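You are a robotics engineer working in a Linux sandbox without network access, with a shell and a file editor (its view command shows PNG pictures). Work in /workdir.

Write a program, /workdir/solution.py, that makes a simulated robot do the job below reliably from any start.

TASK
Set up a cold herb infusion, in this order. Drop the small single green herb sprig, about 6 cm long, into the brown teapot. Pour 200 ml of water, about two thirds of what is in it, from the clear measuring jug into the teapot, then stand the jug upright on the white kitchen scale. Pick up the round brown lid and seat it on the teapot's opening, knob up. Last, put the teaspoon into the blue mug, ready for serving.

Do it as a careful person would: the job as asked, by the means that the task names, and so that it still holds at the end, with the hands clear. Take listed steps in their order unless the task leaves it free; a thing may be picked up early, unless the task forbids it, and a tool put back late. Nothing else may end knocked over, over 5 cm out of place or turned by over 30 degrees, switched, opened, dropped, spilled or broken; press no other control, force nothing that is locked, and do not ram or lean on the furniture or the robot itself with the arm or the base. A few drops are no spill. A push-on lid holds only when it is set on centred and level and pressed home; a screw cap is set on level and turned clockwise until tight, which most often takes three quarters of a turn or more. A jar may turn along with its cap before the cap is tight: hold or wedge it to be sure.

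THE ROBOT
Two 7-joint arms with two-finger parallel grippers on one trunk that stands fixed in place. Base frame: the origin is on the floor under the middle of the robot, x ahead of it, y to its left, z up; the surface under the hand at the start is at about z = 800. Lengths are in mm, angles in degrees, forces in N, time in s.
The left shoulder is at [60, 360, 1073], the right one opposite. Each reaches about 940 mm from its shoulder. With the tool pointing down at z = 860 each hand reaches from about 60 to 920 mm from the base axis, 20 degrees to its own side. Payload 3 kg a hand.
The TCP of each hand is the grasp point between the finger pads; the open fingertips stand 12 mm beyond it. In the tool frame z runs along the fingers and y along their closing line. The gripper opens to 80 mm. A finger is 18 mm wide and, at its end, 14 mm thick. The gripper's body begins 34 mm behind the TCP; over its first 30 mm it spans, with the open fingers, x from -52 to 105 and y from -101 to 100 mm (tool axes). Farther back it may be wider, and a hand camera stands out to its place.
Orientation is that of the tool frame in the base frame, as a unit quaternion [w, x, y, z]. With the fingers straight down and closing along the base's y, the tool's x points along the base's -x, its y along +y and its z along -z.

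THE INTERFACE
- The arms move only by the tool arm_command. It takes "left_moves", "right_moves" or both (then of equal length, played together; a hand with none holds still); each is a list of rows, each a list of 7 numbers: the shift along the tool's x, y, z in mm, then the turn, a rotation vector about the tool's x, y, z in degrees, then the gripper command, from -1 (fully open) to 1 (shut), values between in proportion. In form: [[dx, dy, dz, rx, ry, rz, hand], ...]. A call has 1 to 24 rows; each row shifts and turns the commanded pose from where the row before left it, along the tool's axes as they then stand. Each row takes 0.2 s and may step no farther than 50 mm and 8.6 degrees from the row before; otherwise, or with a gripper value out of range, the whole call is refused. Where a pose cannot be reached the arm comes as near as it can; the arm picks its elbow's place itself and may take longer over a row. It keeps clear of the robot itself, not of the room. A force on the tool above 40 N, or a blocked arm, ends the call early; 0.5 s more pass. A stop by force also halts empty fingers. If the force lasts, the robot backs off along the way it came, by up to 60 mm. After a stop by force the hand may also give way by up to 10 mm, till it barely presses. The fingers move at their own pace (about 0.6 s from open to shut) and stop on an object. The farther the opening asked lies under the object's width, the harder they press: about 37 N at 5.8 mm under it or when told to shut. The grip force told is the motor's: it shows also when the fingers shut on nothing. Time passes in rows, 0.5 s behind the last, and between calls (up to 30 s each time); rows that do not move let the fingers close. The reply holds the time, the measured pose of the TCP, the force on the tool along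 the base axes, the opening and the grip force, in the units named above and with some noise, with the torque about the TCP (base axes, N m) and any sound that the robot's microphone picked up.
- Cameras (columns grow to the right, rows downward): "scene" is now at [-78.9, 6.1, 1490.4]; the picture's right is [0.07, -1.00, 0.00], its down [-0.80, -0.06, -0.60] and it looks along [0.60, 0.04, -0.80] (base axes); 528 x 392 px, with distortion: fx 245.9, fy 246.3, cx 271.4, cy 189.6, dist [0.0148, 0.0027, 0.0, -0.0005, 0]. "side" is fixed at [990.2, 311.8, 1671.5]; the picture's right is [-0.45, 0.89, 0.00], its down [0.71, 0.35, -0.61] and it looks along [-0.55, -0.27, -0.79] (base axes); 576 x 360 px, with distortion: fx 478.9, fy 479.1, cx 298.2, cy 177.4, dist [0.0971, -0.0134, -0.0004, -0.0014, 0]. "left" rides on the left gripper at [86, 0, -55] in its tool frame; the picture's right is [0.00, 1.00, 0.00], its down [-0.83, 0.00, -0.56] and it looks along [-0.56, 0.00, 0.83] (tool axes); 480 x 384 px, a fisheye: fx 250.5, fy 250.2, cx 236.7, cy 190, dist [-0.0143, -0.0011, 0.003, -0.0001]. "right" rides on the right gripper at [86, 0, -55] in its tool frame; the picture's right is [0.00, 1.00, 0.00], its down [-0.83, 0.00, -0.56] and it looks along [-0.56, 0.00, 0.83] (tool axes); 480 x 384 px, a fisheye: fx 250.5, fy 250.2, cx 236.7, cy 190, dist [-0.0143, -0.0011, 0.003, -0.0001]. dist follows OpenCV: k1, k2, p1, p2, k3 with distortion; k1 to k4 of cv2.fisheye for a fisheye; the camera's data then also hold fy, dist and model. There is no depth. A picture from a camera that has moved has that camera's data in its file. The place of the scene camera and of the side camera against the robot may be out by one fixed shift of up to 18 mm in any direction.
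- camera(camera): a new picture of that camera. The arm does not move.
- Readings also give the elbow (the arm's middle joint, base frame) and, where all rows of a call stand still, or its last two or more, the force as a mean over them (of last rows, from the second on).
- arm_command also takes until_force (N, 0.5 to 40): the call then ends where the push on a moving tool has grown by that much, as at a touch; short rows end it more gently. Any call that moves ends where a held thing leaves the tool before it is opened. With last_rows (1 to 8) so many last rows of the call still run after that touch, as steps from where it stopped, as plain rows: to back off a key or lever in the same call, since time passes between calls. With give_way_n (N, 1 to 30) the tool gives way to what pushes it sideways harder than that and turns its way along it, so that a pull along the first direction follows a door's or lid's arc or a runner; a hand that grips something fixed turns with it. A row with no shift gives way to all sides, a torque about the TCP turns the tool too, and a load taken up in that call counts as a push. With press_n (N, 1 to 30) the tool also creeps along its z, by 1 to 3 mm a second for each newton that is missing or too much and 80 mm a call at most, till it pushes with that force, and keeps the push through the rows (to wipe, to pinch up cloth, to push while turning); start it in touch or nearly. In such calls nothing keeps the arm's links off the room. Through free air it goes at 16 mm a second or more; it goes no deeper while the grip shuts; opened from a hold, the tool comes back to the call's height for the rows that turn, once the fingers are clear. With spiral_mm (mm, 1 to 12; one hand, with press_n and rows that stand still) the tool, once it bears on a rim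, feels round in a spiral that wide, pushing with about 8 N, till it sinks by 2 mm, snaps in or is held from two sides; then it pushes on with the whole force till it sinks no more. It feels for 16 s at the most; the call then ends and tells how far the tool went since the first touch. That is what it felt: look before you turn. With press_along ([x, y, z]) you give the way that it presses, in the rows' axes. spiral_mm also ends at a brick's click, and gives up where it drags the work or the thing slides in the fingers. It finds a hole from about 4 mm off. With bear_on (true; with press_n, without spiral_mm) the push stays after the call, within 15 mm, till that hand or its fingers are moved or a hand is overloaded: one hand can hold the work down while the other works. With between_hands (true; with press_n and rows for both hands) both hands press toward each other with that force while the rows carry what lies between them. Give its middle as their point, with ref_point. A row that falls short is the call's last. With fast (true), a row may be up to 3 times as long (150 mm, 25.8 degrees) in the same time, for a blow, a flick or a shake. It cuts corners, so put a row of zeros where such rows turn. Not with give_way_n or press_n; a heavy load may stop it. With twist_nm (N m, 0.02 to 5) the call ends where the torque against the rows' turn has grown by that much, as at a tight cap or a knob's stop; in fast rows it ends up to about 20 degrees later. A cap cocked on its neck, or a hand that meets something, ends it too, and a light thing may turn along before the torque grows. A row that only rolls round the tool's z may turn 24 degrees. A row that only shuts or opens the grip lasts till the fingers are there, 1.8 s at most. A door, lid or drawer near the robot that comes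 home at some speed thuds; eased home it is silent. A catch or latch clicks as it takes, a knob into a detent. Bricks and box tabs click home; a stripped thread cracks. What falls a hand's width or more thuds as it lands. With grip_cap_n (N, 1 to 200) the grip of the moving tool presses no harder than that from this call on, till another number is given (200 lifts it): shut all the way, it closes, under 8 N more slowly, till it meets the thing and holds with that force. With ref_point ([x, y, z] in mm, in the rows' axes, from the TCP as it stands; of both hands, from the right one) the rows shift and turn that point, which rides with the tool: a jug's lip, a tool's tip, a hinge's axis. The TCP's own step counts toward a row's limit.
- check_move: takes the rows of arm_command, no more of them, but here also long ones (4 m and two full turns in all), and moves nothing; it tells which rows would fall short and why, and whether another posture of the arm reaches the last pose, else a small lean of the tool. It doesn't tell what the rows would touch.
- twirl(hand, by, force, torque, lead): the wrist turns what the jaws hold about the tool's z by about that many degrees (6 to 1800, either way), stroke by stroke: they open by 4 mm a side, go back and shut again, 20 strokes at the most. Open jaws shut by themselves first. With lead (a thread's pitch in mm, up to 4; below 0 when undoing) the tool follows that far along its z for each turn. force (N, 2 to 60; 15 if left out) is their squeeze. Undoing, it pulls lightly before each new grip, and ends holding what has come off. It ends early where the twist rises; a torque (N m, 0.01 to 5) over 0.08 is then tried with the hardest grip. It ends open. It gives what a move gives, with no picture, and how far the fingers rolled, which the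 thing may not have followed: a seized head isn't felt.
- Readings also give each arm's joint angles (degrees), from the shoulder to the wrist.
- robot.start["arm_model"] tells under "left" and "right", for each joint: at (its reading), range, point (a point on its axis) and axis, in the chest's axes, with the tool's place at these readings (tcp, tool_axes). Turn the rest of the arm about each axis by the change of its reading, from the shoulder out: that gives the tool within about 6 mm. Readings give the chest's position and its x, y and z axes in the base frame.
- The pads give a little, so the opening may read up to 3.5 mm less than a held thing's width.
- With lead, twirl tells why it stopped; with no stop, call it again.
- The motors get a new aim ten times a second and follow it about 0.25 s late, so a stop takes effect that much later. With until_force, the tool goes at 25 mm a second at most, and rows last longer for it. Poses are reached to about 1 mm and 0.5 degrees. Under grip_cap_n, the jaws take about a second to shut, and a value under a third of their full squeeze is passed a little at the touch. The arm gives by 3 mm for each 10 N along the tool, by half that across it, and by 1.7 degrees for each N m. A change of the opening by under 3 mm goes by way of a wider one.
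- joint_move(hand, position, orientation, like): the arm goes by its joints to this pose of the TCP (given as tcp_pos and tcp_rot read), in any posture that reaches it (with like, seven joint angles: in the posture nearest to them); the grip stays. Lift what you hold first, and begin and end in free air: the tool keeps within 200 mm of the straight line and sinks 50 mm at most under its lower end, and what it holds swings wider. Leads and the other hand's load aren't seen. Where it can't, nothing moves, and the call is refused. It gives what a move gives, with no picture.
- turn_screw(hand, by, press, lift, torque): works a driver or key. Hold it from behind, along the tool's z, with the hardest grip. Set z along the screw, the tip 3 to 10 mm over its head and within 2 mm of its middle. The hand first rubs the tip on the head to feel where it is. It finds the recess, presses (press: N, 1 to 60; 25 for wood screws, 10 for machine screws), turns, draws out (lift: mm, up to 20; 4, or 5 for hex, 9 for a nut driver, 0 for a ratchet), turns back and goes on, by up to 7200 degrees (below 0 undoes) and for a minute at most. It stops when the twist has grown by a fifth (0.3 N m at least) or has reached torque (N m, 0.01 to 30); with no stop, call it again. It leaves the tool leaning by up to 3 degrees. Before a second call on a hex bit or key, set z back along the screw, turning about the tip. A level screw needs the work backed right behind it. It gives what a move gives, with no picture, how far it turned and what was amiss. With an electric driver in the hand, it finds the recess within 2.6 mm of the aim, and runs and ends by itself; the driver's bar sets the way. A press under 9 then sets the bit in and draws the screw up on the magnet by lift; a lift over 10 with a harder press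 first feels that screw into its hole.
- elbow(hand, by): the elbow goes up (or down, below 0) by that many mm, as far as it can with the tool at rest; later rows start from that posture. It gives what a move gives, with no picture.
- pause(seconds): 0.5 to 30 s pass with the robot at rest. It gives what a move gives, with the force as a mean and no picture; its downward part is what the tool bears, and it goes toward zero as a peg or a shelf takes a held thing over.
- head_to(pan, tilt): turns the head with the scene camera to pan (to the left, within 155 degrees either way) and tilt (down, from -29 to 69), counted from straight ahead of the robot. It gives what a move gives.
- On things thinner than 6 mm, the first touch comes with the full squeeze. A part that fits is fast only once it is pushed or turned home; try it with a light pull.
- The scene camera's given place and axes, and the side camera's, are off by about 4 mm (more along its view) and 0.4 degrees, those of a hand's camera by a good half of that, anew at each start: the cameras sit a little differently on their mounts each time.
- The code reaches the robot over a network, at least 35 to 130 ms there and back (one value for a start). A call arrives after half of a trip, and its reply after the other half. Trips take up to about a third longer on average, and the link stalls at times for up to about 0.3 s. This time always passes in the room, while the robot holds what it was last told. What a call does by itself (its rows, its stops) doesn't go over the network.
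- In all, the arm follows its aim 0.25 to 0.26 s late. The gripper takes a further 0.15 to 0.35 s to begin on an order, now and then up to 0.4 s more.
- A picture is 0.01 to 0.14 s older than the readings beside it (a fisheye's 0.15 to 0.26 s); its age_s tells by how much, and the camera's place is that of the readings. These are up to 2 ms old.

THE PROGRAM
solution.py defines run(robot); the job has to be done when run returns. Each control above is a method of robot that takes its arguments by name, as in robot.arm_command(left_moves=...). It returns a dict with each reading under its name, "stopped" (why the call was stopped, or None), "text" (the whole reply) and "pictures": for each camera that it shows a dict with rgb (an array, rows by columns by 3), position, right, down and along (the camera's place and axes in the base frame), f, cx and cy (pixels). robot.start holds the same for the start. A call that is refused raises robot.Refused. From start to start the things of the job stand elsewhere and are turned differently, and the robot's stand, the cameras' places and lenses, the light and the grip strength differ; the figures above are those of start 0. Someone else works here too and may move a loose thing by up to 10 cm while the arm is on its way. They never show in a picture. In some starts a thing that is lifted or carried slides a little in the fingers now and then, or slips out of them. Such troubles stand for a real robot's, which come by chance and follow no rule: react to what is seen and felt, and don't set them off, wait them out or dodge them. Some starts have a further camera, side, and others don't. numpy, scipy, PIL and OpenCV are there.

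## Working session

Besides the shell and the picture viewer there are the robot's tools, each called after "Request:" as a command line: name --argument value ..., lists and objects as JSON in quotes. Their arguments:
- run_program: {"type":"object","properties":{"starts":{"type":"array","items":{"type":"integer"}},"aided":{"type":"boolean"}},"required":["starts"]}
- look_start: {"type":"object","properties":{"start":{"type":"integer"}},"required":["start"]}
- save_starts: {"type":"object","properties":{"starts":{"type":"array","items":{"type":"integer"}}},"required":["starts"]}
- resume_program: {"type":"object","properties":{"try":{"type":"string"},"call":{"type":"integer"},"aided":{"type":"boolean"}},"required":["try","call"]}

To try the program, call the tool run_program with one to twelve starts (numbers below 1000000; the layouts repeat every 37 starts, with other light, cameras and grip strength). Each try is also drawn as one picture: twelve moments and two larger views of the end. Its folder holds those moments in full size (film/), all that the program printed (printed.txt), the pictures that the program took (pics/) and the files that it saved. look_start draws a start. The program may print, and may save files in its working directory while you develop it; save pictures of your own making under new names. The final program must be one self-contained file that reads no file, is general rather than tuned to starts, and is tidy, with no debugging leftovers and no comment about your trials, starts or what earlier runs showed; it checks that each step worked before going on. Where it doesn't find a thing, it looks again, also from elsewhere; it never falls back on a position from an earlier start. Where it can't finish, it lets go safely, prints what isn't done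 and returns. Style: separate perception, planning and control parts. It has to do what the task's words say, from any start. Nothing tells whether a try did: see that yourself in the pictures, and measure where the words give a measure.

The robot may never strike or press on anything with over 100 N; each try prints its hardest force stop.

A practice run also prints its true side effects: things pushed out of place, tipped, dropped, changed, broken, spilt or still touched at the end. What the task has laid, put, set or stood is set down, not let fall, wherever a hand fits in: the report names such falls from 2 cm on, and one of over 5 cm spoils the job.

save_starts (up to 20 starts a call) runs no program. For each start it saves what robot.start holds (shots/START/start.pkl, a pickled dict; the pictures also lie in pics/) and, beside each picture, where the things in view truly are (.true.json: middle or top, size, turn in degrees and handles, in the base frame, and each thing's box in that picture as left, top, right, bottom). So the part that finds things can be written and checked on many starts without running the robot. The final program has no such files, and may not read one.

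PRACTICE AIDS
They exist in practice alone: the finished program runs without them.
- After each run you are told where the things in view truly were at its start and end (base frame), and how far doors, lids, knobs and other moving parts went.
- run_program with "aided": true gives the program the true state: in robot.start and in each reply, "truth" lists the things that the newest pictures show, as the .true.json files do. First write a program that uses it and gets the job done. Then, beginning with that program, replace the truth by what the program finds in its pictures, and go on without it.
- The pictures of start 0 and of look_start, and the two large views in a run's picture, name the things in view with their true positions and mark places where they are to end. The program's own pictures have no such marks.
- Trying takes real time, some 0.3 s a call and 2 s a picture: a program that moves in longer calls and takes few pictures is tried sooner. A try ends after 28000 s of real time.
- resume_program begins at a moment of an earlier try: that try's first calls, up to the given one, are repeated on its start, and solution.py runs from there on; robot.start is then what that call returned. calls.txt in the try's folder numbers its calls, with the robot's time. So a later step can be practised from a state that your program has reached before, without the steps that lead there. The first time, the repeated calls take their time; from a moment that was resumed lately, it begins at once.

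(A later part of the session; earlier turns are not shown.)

```bash
cd /workdir/dev; sed -n 420,540p src/d_control.py; cat build.sh; cat logger.py
```

```text
            self.pour(pinch.hold, pinch.pour_yaw)
        self.stand_jug(pinch.hold)

    def water_is_done(self):
        """The scale tells how much is left in the jug. If that is too much, the next pour goes steeper."""
        if not (self.poured and "jug" in self.placed):
            return False
        weight = self.inspect(self.left, "scale", display_lookout, read_scale, near=self.things["scale"].yaw)
        if not weight:
            print("The jug was felt to stand on the scale, but the display cannot be read.")
            return True
        print(f"The scale shows {weight} g: about {200 + FINAL_WEIGHT - weight} ml have left the jug.")
        if weight > FINAL_WEIGHT + WEIGHT_TOLERANCE:
            # A new pinch may hold the jug a little differently, so the tilt is made up only in part.
            self.final_tilt += min(0.5 * (weight - FINAL_WEIGHT) / GRAMS_PER_DEGREE, 1.0)
            self.poured = False
        return self.poured

    # ---- The lid ---------------------------------------------------------------------

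    def seat_lid(self):
        self.survey("lid", "teapot")
        arm, hold = self.pick("lid", plan_lid_grasp, self.arms)
        seat_z = TABLE_Z + LID_SEAT_HEIGHT + hold.place[2]
        arm.move(shifted(arm.aim, 60 * Z), step=12)
        # The same camera measures the lid in the hand and the mouth, so that its own error cancels.
        seen, support = measure_hold("lid", arm.picture(), hold)
        offset = (seen if support > 0.5 else hold).place * (1, 1, 0) @ hold.axes
        spin, pot = self.over_pot(arm, seat_z, beyond=52), self.things["teapot"]
        seat = make_pose(np.array([pot.x, pot.y, seat_z]) + turn(Z, spin) @ DOWN @ offset, spin)
        arm.move(shifted(seat, 30 * Z), step=25)
        if not arm.touch(shifted(seat, -8 * Z), force=6):
            raise Setback("the lid met no teapot")
        if arm.aim[2] > seat_z + 5:
            raise Setback(f"the lid stops {arm.aim[2] - seat_z:.0f} mm above its seat")
        arm.release(44)
        self.things["lid"] = pot._replace(z=TABLE_Z + LID_SEAT_HEIGHT)
        self.placed |= {"lid", "teapot"}
        arm.rise()

    def lid_is_done(self):
        if "lid" in self.placed and not self.inspect(self.working_arm(), "teapot", pot_lookout, mouth_is_shut):
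            self.placed -= {"lid", "teapot"}
        return "lid" in self.placed

    # ---- The spoon -------------------------------------------------------------------

    def take_spoon(self, planner):
        arm, hold = self.pick("spoon", planner, [self.right])
        arm.move(shifted(arm.aim, 130 * Z), step=15)
        arm.rise(TRAVEL_Z + 50)
        return hold

    def serve_spoon(self):
        arm = self.right
        self.survey("spoon", "mug")
        grasp = plan_serving_grasp([arm], self.obstacles("spoon"), self.things["spoon"])
        if grasp is None or grasp.clearance < 9:
            self.set_aside(arm, self.take_spoon(plan_shifting_grasp), SPOON_BODY, serving_grip)
            self.survey("spoon", "mug")
        hold = self.take_spoon(plan_serving_grasp)
        spin = self.spin_for(arm, "mug", mug_lookout, near=arm.aim[3])
        mug = self.follow(arm, "mug", lambda mug: mug_lookout(mug, spin), step=25)
        seen, support = measure_hold("spoon", arm.picture(), hold)
        path = plan_spoon_stand(arm, self.obstacles("mug"), mug, seen if support > 0.65 else hold)
        if path is None:
            self.set_aside(arm, hold, SPOON_BODY, serving_grip)
            raise Setback("the spoon could not go into the mug as it was held")
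        high, low = path
        arm.move(high, shifted(low, (MUG_HEIGHT + 15) * Z), step=20)
        arm.lower(shifted(low, 30 * Z))
        arm.touch(low, force=2.5)
        arm.release(15)
        self.placed.add("spoon")
        del self.things["spoon"]
        arm.move(shifted(arm.aim, 70 * Z), step=8)
        arm.rise(TRAVEL_Z + 40)

    def spoon_is_done(self):
        if "spoon" in self.placed and not self.inspect(self.right, "mug", rim_lookout, spoon_is_in):
            self.placed.remove("spoon")
        return "spoon" in self.placed

    # ---- The whole job ---------------------------------------------------------------

    def guarded(self, action):
        """The action's result, or None after a setback."""
        try:
            return action()
        except Setback as why:
            print(f"Setback: {why}.")
            self.recover()
            return None

    def accomplish(self, step, is_done):
        done = False
        for _ in range(ATTEMPTS):
            if done is not None:        # if only the check was cut short, only the check is repeated
                self.guarded(step)
            done = self.guarded(is_done)
            if done:
                return
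        raise GiveUp(f"{ATTEMPTS} attempts did not do it")


def run(robot):
    job = Job(robot)
    steps = [("the sprig into the teapot", job.drop_sprig, job.sprig_is_done),
             ("200 ml of water into the teapot and the jug onto the scale", job.pour_water, job.water_is_done),
             ("the lid onto the teapot", job.seat_lid, job.lid_is_done),
             ("the teaspoon into the mug", job.serve_spoon, job.spoon_is_done)]
    try:
        while steps:
            job.accomplish(*steps[0][1:])
            steps.pop(0)
        print("All four steps are done.")
    except (GiveUp, robot.Refused) as why:
        print(f"Stopping: {why}. Not done: " + "; ".join(step[0] for step in steps) + ".")
    job.recover()
#!/bin/bash
cd /workdir/dev
case $1 in
 aided) cat src/a_geometry.py aided_stub.py src/c_planning.py src/d_control.py logger.py > ../solution.py;;
 dev) cat src/a_geometry.py src/b_perception.py src/c_planning.py src/d_control.py logger.py > ../solution.py;;
 final) cat src/a_geometry.py src/b_perception.py src/c_planning.py src/d_control.py > ../solution.py;;
esac
python3 -m py_compile ../solution.py && wc -l ../solution.py

# ---- development only: logs pictures and events
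import pickle as _pickle, sys as _sys, builtins as _bi
_run = run
_lines = []
def print(*a, **k):
    _lines.append(' '.join(str(round(float(x),1)) if isinstance(x,(float,np.floating)) else str(x) for x in a))
_NAMES={'marjoram sprig':'sprig','teapot':'teapot','measuring jug':'jug','teapot lid':'lid','teaspoon':'spoon','mug':'mug','kitchen scale pan':'scale'}
class _Spy:
    def __init__(s, robot):
        s._r = robot; s.start = robot.start; s.Refused = robot.Refused; s.log = []; s.last = robot.start; s.n = 0; s.trace=[]
        s._note(robot.start,'start')
    def _note(s, r, name):
        if 'TRUE' not in globals(): globals()['TRUE']={}
        for t in r.get('truth') or []:
            if t['name'] in _NAMES: TRUE[t['name']] = t
        if 'time' in r:
            s.last = r
            s.trace.append((s.n,name,_sys._getframe(2).f_code.co_name,{k:v for k,v in r.items() if k not in('pictures','truth','arm_model','text')},{_NAMES[t['name']]:t for t in r.get('truth') or [] if t['name'] in _NAMES}))
            for k in r:
                if 'sound' in k or 'hear' in k or 'micro' in k: print('  [%d] %s: %s'%(s.n,k,r[k]))
            if r.get('stopped') and 'as was asked' not in r['stopped']: print('  [%d] %s'%(s.n,r['stopped'][:90]))
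    def __getattr__(s, name):
        f = getattr(s._r, name)
        def call(**k):
            s.n += 1
            r = f(**k); s._note(r,name)
            if name == 'camera':
                fr = _sys._getframe(1); tags = []
                while fr and len(tags) < 5:
                    tags.append(fr.f_code.co_name + (':'+fr.f_locals['name'] if isinstance(fr.f_locals.get('name'),str) else '')); fr = fr.f_back
                d = dict(r['pictures'][k['camera']]); d.update(cam=k['camera'], tags=tags, call=s.n, truth={_NAMES[n]:t for n,t in TRUE.items()}, seen=[_NAMES[t['name']] for t in r.get('truth') or [] if t['name'] in _NAMES],
                    read={a:b for a,b in s.last.items() if a not in('pictures','truth','text','arm_model')})
                s.log.append(d)
            return r
        return call
def run(robot):
    spy = _Spy(robot)
    try: _run(spy)
    finally:
        _pickle.dump(spy.log, open('log.pkl','wb')); _pickle.dump(spy.trace, open('trace.pkl','wb'))
        open('out.txt','w').write('\n'.join(_lines)+'\n')
        _bi.print(' | '.join(l for l in _lines if not l.startswith(('#','  [')))[-600:])
def _wrap(name, show):
    f = globals()[name]
    def g(*a, **k):
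        r = f(*a, **k); print('#', name, show(r, a) if r is not None else None); return r
    globals()[name] = g
_wrap('plan_pour', lambda r, a: 'az%.0f spin%.0f c%.0f dir%.0f' % (np.degrees(np.arctan2(*r.hold.place[1::-1])), r.spin, r.clearance, wrap(r.pour_yaw + 180)))
_wrap('plan_shifting_pinch', lambda r, a: 'az%.0f spin%.0f c%.0f' % (np.degrees(np.arctan2(*r.hold.place[1::-1])), r.spin, r.clearance))
_wrap('plan_rest', lambda r, a: np.round(r))
_wrap('best_grasp', lambda r, a: '%s %s m%.2f c%.0f' % (r.arm.side, np.round(r.pose), r.merit, r.clearance))
_wrap('measure_hold', lambda r, a: '%s d%s sw%.0f f%.2f' % (a[0], (r[0].place - a[2].place).round(1), Rotation.from_matrix(a[2].axes.T @ r[0].axes).as_rotvec(degrees=True)[1], r[1]))
_touch = Arm.touch
def _t(self, pose, **k):
    r = _touch(self, pose, **k); print('# touch', _sys._getframe(1).f_code.co_name, r, self.aim[2] - pose[2]); return r
Arm.touch = _t
_grasp = Arm.grasp
def _g(self, name):
    _grasp(self, name); print('# grasp', name, self.opening, self.reading[self.side + '_grip_force'])
Arm.grasp = _g
```

```bash
cd /workdir/dev; cat src/c_planning.py
```

```text
# ======================================================================================
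# Planning
# ======================================================================================

TRAVEL_Z = TABLE_Z + 200        # TCP height at which the fingers pass over all of the job's things
ELBOW_STRAIGHT = 27.0           # reading of the fourth joint at full stretch
GOOD_MARGIN, LEAST_MARGIN = 18.0, 2.0   # distance from the joint limits
DEXTERITY_DEGREES = 500.0       # turns the arm's manipulability into such a distance
TIP_GAP = 2.2                   # the fingertips close this far above the table


class Chain:
    """Kinematics of one arm. Like the robot, it follows a path with the least joint motion."""

    def __init__(self, model, chest, chest_axes):
        self.zero = np.array(model["at"])
        self.limits = np.array(model["range"])
        self.limits[3, 0] = ELBOW_STRAIGHT
        self.points = np.array(model["point"]) @ chest_axes + chest
        axes = np.array(model["axis"]) @ chest_axes
        self.axes = axes / np.linalg.norm(axes, axis=1, keepdims=True)
        self.tcp = np.array(model["tcp"]) @ chest_axes + chest
        self.tool = (np.array(model["tool_axes"]) @ chest_axes).T

    def forward(self, joints):
        """TCP position, tool axes and each joint's point and axis, for postures (n, 7)."""
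        rotation, shift = np.tile(np.eye(3), (len(joints), 1, 1)), np.zeros((len(joints), 3))
        points, axes = [], []
        for point, axis, angle in zip(self.points, self.axes, (joints - self.zero).T):
            points.append(rotation @ point + shift)
            axes.append(rotation @ axis)
            rotation = rotation @ Rotation.from_rotvec(angle[:, None] * axis, degrees=True).as_matrix()
            shift = points[-1] - rotation @ point
        return rotation @ self.tcp + shift, rotation @ self.tool, np.stack(points, 1), np.stack(axes, 1)

    def follow(self, joints, poses):
        """Tracks paths (n, m, 7). Returns each path's least distance from a joint limit or a singular
        posture (negative if it is out of reach), the joints' points at every pose, and the last postures."""
        joints = np.tile(np.asarray(joints, float), (len(poses), 1))
        margin, trace = np.full(len(poses), np.inf), []
        for goal, goal_axes in zip(poses[..., :3].swapaxes(0, 1), tool_axes(poses).swapaxes(0, 1)):
            for _ in range(3):
                tcp, tool, points, axes = self.forward(joints)
                twist = Rotation.from_matrix(goal_axes @ tool.swapaxes(1, 2)).as_rotvec()
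                error = np.hstack([(goal - tcp) / 1000, twist])
                jacobian = np.concatenate([np.cross(axes, (tcp[:, None] - points) / 1000), axes], 2)
                gram = jacobian.swapaxes(1, 2) @ jacobian + 1e-4 * np.eye(6)
                step = (jacobian @ np.linalg.solve(gram, error[..., None]))[..., 0]
                joints += np.clip(np.degrees(step), -25, 25)
            room = np.minimum(joints - self.limits[:, 0], self.limits[:, 1] - joints).min(1)
            room = np.minimum(room, DEXTERITY_DEGREES * np.sqrt(np.linalg.det(gram)))
            missed = np.linalg.norm(goal - tcp, axis=1)
            margin = np.minimum(margin, np.where(missed > 10, np.minimum(room, -missed), room))
            trace.append(points)
        return margin, np.stack(trace, 1), joints


HAND_BODY = np.vstack([
    grid_points((-21, 0, 21), np.linspace(-101, 101, 15), (-35,)),
    grid_points((-27, 27), np.linspace(-103, 103, 11), (-68,)),
    grid_points((-32, 32), np.linspace(-104, 104, 9), (-110,)),
    grid_points((-52,), (-18, 0, 18), (-46, -82)),
    grid_points((55,), (0,), (-78,)),
    grid_points((76, 94, 110), (-18, 0, 18), (-52, -80)),
    *[48 * heading(np.arange(0, 360, 45)) + z * Z for z in (-140, -190)],
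])
JUG_BODY = np.vstack([
    *[np.interp(z, (0, JUG_HEIGHT), (JUG_FOOT, JUG_RIM)) * heading(np.arange(0, 360, 20)) + z * Z
      for z in np.linspace(0, JUG_HEIGHT, 6)],
    [JUG_LIP, (0, 0, 0), (100, 0, 30), (101, 0, 80), (100, 0, 130)],
])


def finger_points(opening):
    return np.vstack([grid_points((-9, 9), (-opening / 2 - out, opening / 2 + out), (z,))
                      for out, z in ((14, FINGERTIP), (17, -6), (27, -25))])


class Obstacles:
    """Distances to the known things and to the clutter."""

    def __init__(self, things, clutter, without=()):
        self.clutter = clutter
        self.cylinders = [(*thing.point((along, across, height)), radius)
                          for name, thing in things.items() if name not in without
                          for along, across, radius, height in BULK[name]]

    def distance(self, points):
        points = points.astype(np.float32)
        nearest = self.clutter.distance(points)
        for x, y, top, radius in np.float32(self.cylinders):
            beside = np.hypot(points[..., 0] - x, points[..., 1] - y) - radius
            above = points[..., 2] - top
            apart = np.hypot(np.maximum(beside, 0), np.maximum(above, 0))
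            nearest = np.minimum(nearest, apart + np.minimum(np.maximum(beside, above), 0))
        return nearest

    def clearance(self, poses, points):
        """Least distance of points that ride with the tool, (k, 3) or (n, k, 3), on paths (n, m, 7)."""
        points = np.broadcast_to(points, (len(poses), *np.shape(points)[-2:]))
        placed = points[:, None] @ tool_axes(poses).swapaxes(-1, -2) + poses[..., None, :3]
        return self.distance(placed).min(axis=(1, 2))


Rating = namedtuple("Rating", "margin clearance")


def rate(arm, paths, obstacles, opening):
    """Joint margin and clearance of the arm on each path (n, keys, 7), starting where it is now. A path that
    is out of reach has no clearance."""
    paths = np.asarray(paths)
    poses = subdivide(np.concatenate([np.tile(arm.aim, (len(paths), 1, 1)), paths], 1), 60, 20)
    margin, joints, _ = arm.chain.follow(arm.joints, poses)
    clearance = np.full(len(paths), -np.inf)
    ok = margin >= LEAST_MARGIN
    if ok.any():
        poses, wrist, elbow = poses[ok], joints[ok][:, :, 5], joints[ok][:, :, 3]
        forearm = np.stack([wrist + share * (elbow - wrist) for share in (0, 0.25, 0.5)], 2)
        lowest = (poses[..., 2:3] + tool_axes(poses)[..., 2, :] @ HAND_BODY.T).min(axis=(1, 2))
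        clearance[ok] = np.min([obstacles.clearance(poses, np.vstack([HAND_BODY, finger_points(opening)])),
                                obstacles.distance(forearm).min(axis=(1, 2)) - 80,
                                2 * (lowest - TABLE_Z)], axis=0)
    return Rating(margin, clearance)


def rate_with_load(arm, paths, obstacles, opening, holds, body, carried):
    """Like rate, also for the held thing's body between the keys given by the slice carried."""
    paths = np.array(paths)
    margin, clearance = rate(arm, paths, obstacles, opening)
    ok = np.isfinite(clearance)
    if ok.any():
        points = np.array([(body - hold.place) @ hold.axes for hold in holds])[ok]
        # A load is meant to come close to its goal, so its distances count double.
        clearance[ok] = np.minimum(clearance[ok], 2 * obstacles.clearance(subdivide(paths[ok, carried], 50, 20), points))
    return Rating(margin, clearance)


def merit(rating, good_clearance):
    """At most 2, for a path with plenty of room; it falls ever faster as room runs out."""
    shortfall = (np.clip(1 - rating.margin / GOOD_MARGIN, 0, None) ** 2 / 2
                 + np.clip(1 - rating.clearance / good_clearance, 0, None) ** 2 * 2)
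    return 2 - shortfall


def best_of(options, merits, rating):
    """The option of most merit among those that are in reach and touch nothing, or None."""
    merits = np.where(rating.clearance > 0, merits, -np.inf)
    return options[np.argmax(merits)] if np.isfinite(merits.max()) else None


def spins_like(spin, period=360):
    """All spins that equal the given one, up to the period, and that a wrist might reach."""
    return np.arange((spin + 290) % period - 290, 290, period)


def held_pose(place, axes, hold, near_spin):
    """Tool pose that puts a held thing at place with the given axes."""
    tool = axes @ hold.axes
    return make_pose(place + axes @ hold.place, spin_of(tool, near_spin), tool)


# ---- Looking -------------------------------------------------------------------------

def viewpoint(target, distance, spin):
    """Pose from which the hand camera sees the target from nearly above, in the free middle of its picture."""
    axes = turn(Z, spin) @ turn(Y, 12) @ DOWN
    sight = turn(Z, spin) @ turn(Y, -8) @ -Z
    return make_pose(target - distance * sight - axes @ HAND_CAMERA, spin, axes)


def table_lookout(thing, spin):
    return viewpoint(thing.point((0, 0, 0)), 290, spin)


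def jug_lookout(jug, spin):
    return viewpoint(jug.point((0, 0, 100)), 265, spin)


def pot_lookout(pot, spin, beyond=52.0):
    """Pose from which the camera sees the whole mouth; the hand stands beyond it by enough to look past the lid."""
    return make_pose(np.array([pot.x, pot.y, TRAVEL_Z + 15]) + beyond * heading(spin), spin)


def mug_lookout(mug, spin):
    """Pose from which the camera sees the mug beside the held spoon."""
    return make_pose(np.array([mug.x, mug.y, TRAVEL_Z + 50]) + 45 * heading(spin) + 85 * heading(spin + 90), spin)


def rim_lookout(mug, spin):
    return viewpoint(mug.point((0, 0, MUG_HEIGHT)), 260, spin)


def display_lookout(scale, spin):
    return viewpoint(scale.point(DISPLAY_MIDDLE), 270, spin)


def plan_spin(arm, obstacles, path, near, unlike=None):
    """The spin with which the arm has most room on path(spin); preferably near one spin and unlike another."""
    spins = np.arange(-180, 181, 15)
    rating = rate(arm, [path(spin) for spin in spins], obstacles, arm.opening)
    merits = merit(rating, 40) - np.abs(spins - near) / 3000
    if unlike is not None:
        merits -= 0.5 * (np.abs(wrap(spins - unlike)) < 60)
    return best_of(spins, merits, rating)


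# ---- Grasping and setting aside ------------------------------------------------------

Grasp = namedtuple("Grasp", "arm pose opening merit clearance")


def from_above(pose):
    return [at_height(pose, TRAVEL_Z + 30), at_height(pose, TRAVEL_Z - 20), pose]


def low_grip(spot, pitch, spin, gap=TIP_GAP):
    """Tool pose with the fingertips astride a spot of the table, leaning by pitch about their closing line."""
    axes = turn(Z, spin) @ turn(Y, pitch) @ DOWN
    depth = -(finger_points(0) @ axes[2]).min()
    return make_pose(spot - 8 * axes[:, 2] * (1, 1, 0) + (depth + gap) * Z, spin, axes)


def best_grasp(arms, obstacles, options, opening, good_clearance=22.0):
    """The best of the options (pose, penalty) for any of the arms, approached from above."""
    paths = np.array([from_above(pose) for pose, _ in options])
    penalties = np.array([penalty for _, penalty in options])
    grasps = []
    for arm in arms:
        rating = rate(arm, paths, obstacles, opening)
        stretch = np.linalg.norm(paths[:, -1, :3] - arm.chain.points[0], axis=1)
        merits = merit(rating, good_clearance) - penalties - np.abs(paths[:, -1, 3] - arm.aim[3]) / 3000 - stretch / 5000
        k = best_of(range(len(paths)), merits, rating)
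        if k is not None:
            grasps.append(Grasp(arm, paths[k, -1], opening, merits[k], rating.clearance[k]))
    return max(grasps, key=lambda grasp: grasp.merit, default=None)


def plan_sprig_grasp(arms, obstacles, sprig):
    """Best square to the stem and upright; skewed or leaning where something tall stands close by."""
    grasps = []
    for skews, opening in (((-15, 0, 15), 54), ((-75, -60, -45, -30, 30, 45, 60, 75, 90), 76)):
        options = [(low_grip(sprig.point((0, 0, 0)), pitch, spin), (skew / 75) ** 2 + (pitch / 60) ** 2)
                   for skew, pitch in product(skews, range(-45, 46, 15)) for spin in spins_like(sprig.yaw + skew, 180)]
        grasps.append(best_grasp(arms, obstacles, options, opening))
    return max(filter(None, grasps), key=lambda grasp: grasp.merit, default=None)


def plan_lid_grasp(arms, obstacles, lid):
    place = lid.point((0, 0, LID_HEIGHT - 2))
    return best_grasp(arms, obstacles, [(make_pose(place, spin), 0) for spin in range(-210, 211, 15)], opening=44)


def plan_rest(arm, obstacles, hold, body, next_grasp):
    """Pose that sets the held thing down on a free part of the table, turned so that next_grasp(thing, spin)
    has room. body is the thing's points in its own axes."""
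    spots = grid_points(obstacles.clutter.table_edge + np.arange(100, 301, 25), np.arange(-450, 451, 25), (TABLE_Z + 5,))
    appeal = (np.minimum(obstacles.distance(spots), 150) + 3 * np.minimum(obstacles.clutter.bare_radius(spots), 70)
              - 0.15 * np.linalg.norm(spots - arm.aim[:3], axis=1))
    paths = []
    for spot, yaw in product(spots[np.argsort(-appeal)[:16]], range(0, 360, 30)):
        thing = Thing(spot[0], spot[1], yaw)
        rest = held_pose(thing.point((0, 0, 0)), turn(Z, yaw), hold, arm.aim[3])
        again, high = next_grasp(thing, rest[3]), at_height(rest, arm.aim[2])
        paths.append([arm.aim, high, rest, high, at_height(again, arm.aim[2]), again])
    rating = rate_with_load(arm, paths, obstacles, 44, [hold] * len(paths), body, slice(0, 3))
    return best_of([path[2] for path in paths], merit(rating, 80), rating)


# ---- The jug -------------------------------------------------------------------------
# The handle lets the full jug swivel between the pads, so the hand pinches the jug's wall just beside
# the handle, far above the water and opposite the spout.

PINCH_BESIDE_HANDLE, PINCH_RADIUS, PINCH_HEIGHT, PINCH_OPENING = 28.0, 55.6, 114.0, 34.0
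CARRY_Z = TABLE_Z + POT_HEIGHT + 35     # height of the jug's foot on its way
LIP_BEHIND = 10.0                       # the lip stays this far behind the middle of the mouth,
POUR_TILTS = (0.0, 20.0, 40.0, 55.0, 65.0, 80.0)
LIP_ABOVE = (177.0, 132.0, 78.0, 42.0, 29.0, 19.0)          # and this high over it at those tilts

# What stays in a tipped jug depends only on the tilt. With 200 of its 300 ml gone, the jug weighs 260 g.
FINAL_TILT, FINAL_WEIGHT, GRAMS_PER_DEGREE, WEIGHT_TOLERANCE = 73.7, 260, 13.0, 15


class JugHold:
    """A pinch of the jug's wall at an azimuth from the handle, with the hand facing either way round."""

    def __init__(self, azimuth, facing):
        self.spin = azimuth + facing * 90
        self.place = PINCH_RADIUS * heading(azimuth) + PINCH_HEIGHT * Z
        self.axes = turn(heading(azimuth + 90), JUG_WALL_SLOPE) @ turn(Z, self.spin) @ DOWN
        # Tipping halfway between the spout and the point opposite the pinch keeps the spout lowest
        # and halves the twist between the pads.
        self.flow = -heading(azimuth / 2)

    def upright(self, foot, yaw):
        """Tool pose for the jug standing with its foot's middle at the given place."""
        return held_pose(foot, turn(Z, yaw), self, yaw + self.spin)

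    def grasp(self, jug, near_spin):
        return held_pose(jug.point((0, 0, 0)), turn(Z, jug.yaw), self, near_spin)

    def pouring(self, pot, yaw, tilt):
        """Tool pose for the jug tipped by tilt with its lip over the teapot's mouth."""
        jug_axes = turn(Z, yaw) @ turn(np.cross(Z, self.flow), tilt)
        lip = pot.point((0, 0, POT_HEIGHT + np.interp(tilt, POUR_TILTS, LIP_ABOVE))) - LIP_BEHIND * turn(Z, yaw) @ self.flow
        return make_pose(lip + jug_axes @ (self.place - JUG_LIP), yaw + self.spin, jug_axes @ self.axes)

    def lookout(self, pot, yaw):
        """Pose short of pouring, from which the camera sees the teapot's mouth past the jug's glass."""
        axes = turn(Z, yaw)
        foot = np.array([pot.x, pot.y, CARRY_Z]) + axes @ (65 * heading(self.spin) + 2.2 * self.place * (1, 1, 0))
        return self.upright(foot, yaw)

    def tilt(self, pose):
        return float(np.degrees(np.arccos(min(1, (tool_axes(pose) @ self.axes.T)[2, 2]))))


Pinch = namedtuple("Pinch", "hold spin clearance pour_yaw", defaults=(None,))


def pinch_options(jug, azimuths):
    """Each way to pinch the jug at those azimuths, with the path that takes it up."""
    for hold in (JugHold(side * azimuth, facing) for azimuth in azimuths for side in (1, -1) for facing in (1, -1)):
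        for spin in spins_like(jug.yaw + hold.spin):
            grasp = hold.grasp(jug, spin)
            yield hold, spin, [at_height(grasp, TRAVEL_Z + 60), grasp, shifted(grasp, (CARRY_Z - jug.z) * Z)]


def plan_pour(arm, obstacles, jug, pot):
    """Chooses the pinch together with the side of the teapot to pour from."""
    options, paths = [], []
    for hold, spin, approach in pinch_options(jug, [PINCH_BESIDE_HANDLE]):
        for yaw in np.arange(-240, 241, 12) - hold.spin:
            options.append((hold, spin, yaw))
            paths.append(approach + [hold.lookout(pot, yaw)] + [hold.pouring(pot, yaw, tilt) for tilt in POUR_TILTS])
    rating = rate_with_load(arm, paths, obstacles, PINCH_OPENING, [option[0] for option in options], JUG_BODY, slice(2, None))
    merits = merit(rating, 40) - np.array([abs(yaw + hold.spin - spin) for hold, spin, yaw in options]) / 2500
    return best_of([Pinch(hold, spin, room, yaw) for (hold, spin, yaw), room in zip(options, rating.clearance)], merits, rating)


def plan_shifting_pinch(arm, obstacles, jug):
    """Any pinch that lifts the jug out of a tight place."""
    holds, spins, paths = zip(*pinch_options(jug, range(30, 121, 15)))
    rating = rate(arm, paths, obstacles, PINCH_OPENING)
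    merits = merit(rating, 50) - np.abs(np.array(spins) - arm.aim[3]) / 2500
    return best_of([Pinch(*option) for option in zip(holds, spins, rating.clearance)], merits, rating)


def plan_jug_stand(arm, obstacles, hold, scale):
    """Yaw with which to stand the held jug on the scale; the handle is kept off the display."""
    foot, yaws = scale.point(PAN_MIDDLE), np.arange(-240, 241, 12) - hold.spin
    paths = [[arm.aim, hold.upright(np.r_[foot[:2], CARRY_Z], yaw), hold.upright(foot, yaw)] for yaw in yaws]
    rating = rate_with_load(arm, paths, obstacles, PINCH_OPENING, [hold] * len(yaws), JUG_BODY, slice(None))
    merits = merit(rating, 50) - np.abs(yaws + hold.spin - arm.aim[3]) / 2500 - 0.3 * (np.abs(wrap(yaws - scale.yaw)) > 135)
    return best_of(yaws, merits, rating)


# ---- The spoon -----------------------------------------------------------------------

SPOON_OPENING = 26.0
SPOON_WAIST = -18.0     # here the handle arches high enough off the table for a firm grip
SPOON_BODY = np.vstack([SPOON_PROFILE * (1, side, 1) for side in (1, -1)])


def spoon_grip(spoon, along, pitch, spin):
    """Tool pose with the fingertips astride the spoon, along mm from its middle. With a positive pitch
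    the fingers point towards the bowl."""
    gap = np.clip(np.interp(along - 5, *SPOON_PROFILE[:, ::2].T) - 4, -1, TIP_GAP)
    return low_grip(spoon.point((along, 0, 0)), -pitch * np.sign(heading(spin) @ heading(spoon.yaw)), spin, gap)


def serving_grip(spoon, near_spin):
    return spoon_grip(spoon, SPOON_WAIST, 30, near_spin + wrap(spoon.yaw + 180 - near_spin))


def plan_serving_grasp(arms, obstacles, spoon):
    """A slanted grasp of the handle, from which the spoon can be stood in the mug."""
    slants = ((14, 180), (22, 180), (30, 180), (36, 180), (14, 0), (20, 0))
    options = [(spoon_grip(spoon, SPOON_WAIST, pitch, spin), abs(pitch - 30) / 50)
               for pitch, facing in slants for spin in spins_like(spoon.yaw + facing)]
    return best_grasp(arms, obstacles, options, SPOON_OPENING, good_clearance=18)


def plan_shifting_grasp(arms, obstacles, spoon):
    """Any grasp that lifts the spoon out of a tight place."""
    places = {SPOON_WAIST: 0.0, -35: 0.15, -55: 0.4, 0: 0.3, 46: 0.4}       # with how much less sure they hold
    options = [(spoon_grip(spoon, along, pitch, spin), places[along] + (skew / 35) ** 2 + (pitch / 100) ** 2)
               for along, pitch, skew in product(places, range(-45, 46, 15), range(-30, 31, 15))
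               for spin in spins_like(spoon.yaw + skew, 180)]
    return best_grasp(arms, obstacles, options, opening=38, good_clearance=16)


def spoon_in_mug(mug, azimuth, lean, hold, near_spin):
    """Tool pose with the spoon's bowl on the mug's floor and its handle leaning towards azimuth."""
    axes = turn(Z, azimuth + 180) @ turn(Y, 90 - lean)
    tip = mug.point((0, 0, MUG_FLOOR + 4)) - (MUG_HEIGHT / 2 * np.tan(np.radians(lean)) - 2) * heading(azimuth)
    return held_pose(tip - SPOON_TIP * axes[:, 0], axes, hold, near_spin)


def plan_spoon_stand(arm, obstacles, mug, hold):
    """Path that lowers the held spoon into the mug."""
    paths, penalties = [], []
    for azimuth, lean in product(range(0, 360, 15), (15, 22)):
        for spin in spins_like(spoon_in_mug(mug, azimuth, lean, hold, 0)[3]):
            low = spoon_in_mug(mug, azimuth, lean, hold, spin)
            paths.append([shifted(low, (MUG_HEIGHT + 50) * Z), low])
            penalties.append(abs(spin - arm.aim[3]) / 2500 + (22 - lean) / 60 + 0.3 * (abs(wrap(azimuth - mug.yaw)) < 40))
    margin, clearance = rate(arm, paths, obstacles, SPOON_OPENING)
    # The fingers reach into the mug, but the rest of the hand has to stay clear of it.
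    over_mug = Obstacles({"mug": mug}, obstacles.clutter).clearance(np.array(paths), HAND_BODY)
    rating = Rating(margin, np.minimum(clearance, 2 * over_mug))
    return best_of(paths, merit(rating, 24) - penalties, rating)
```

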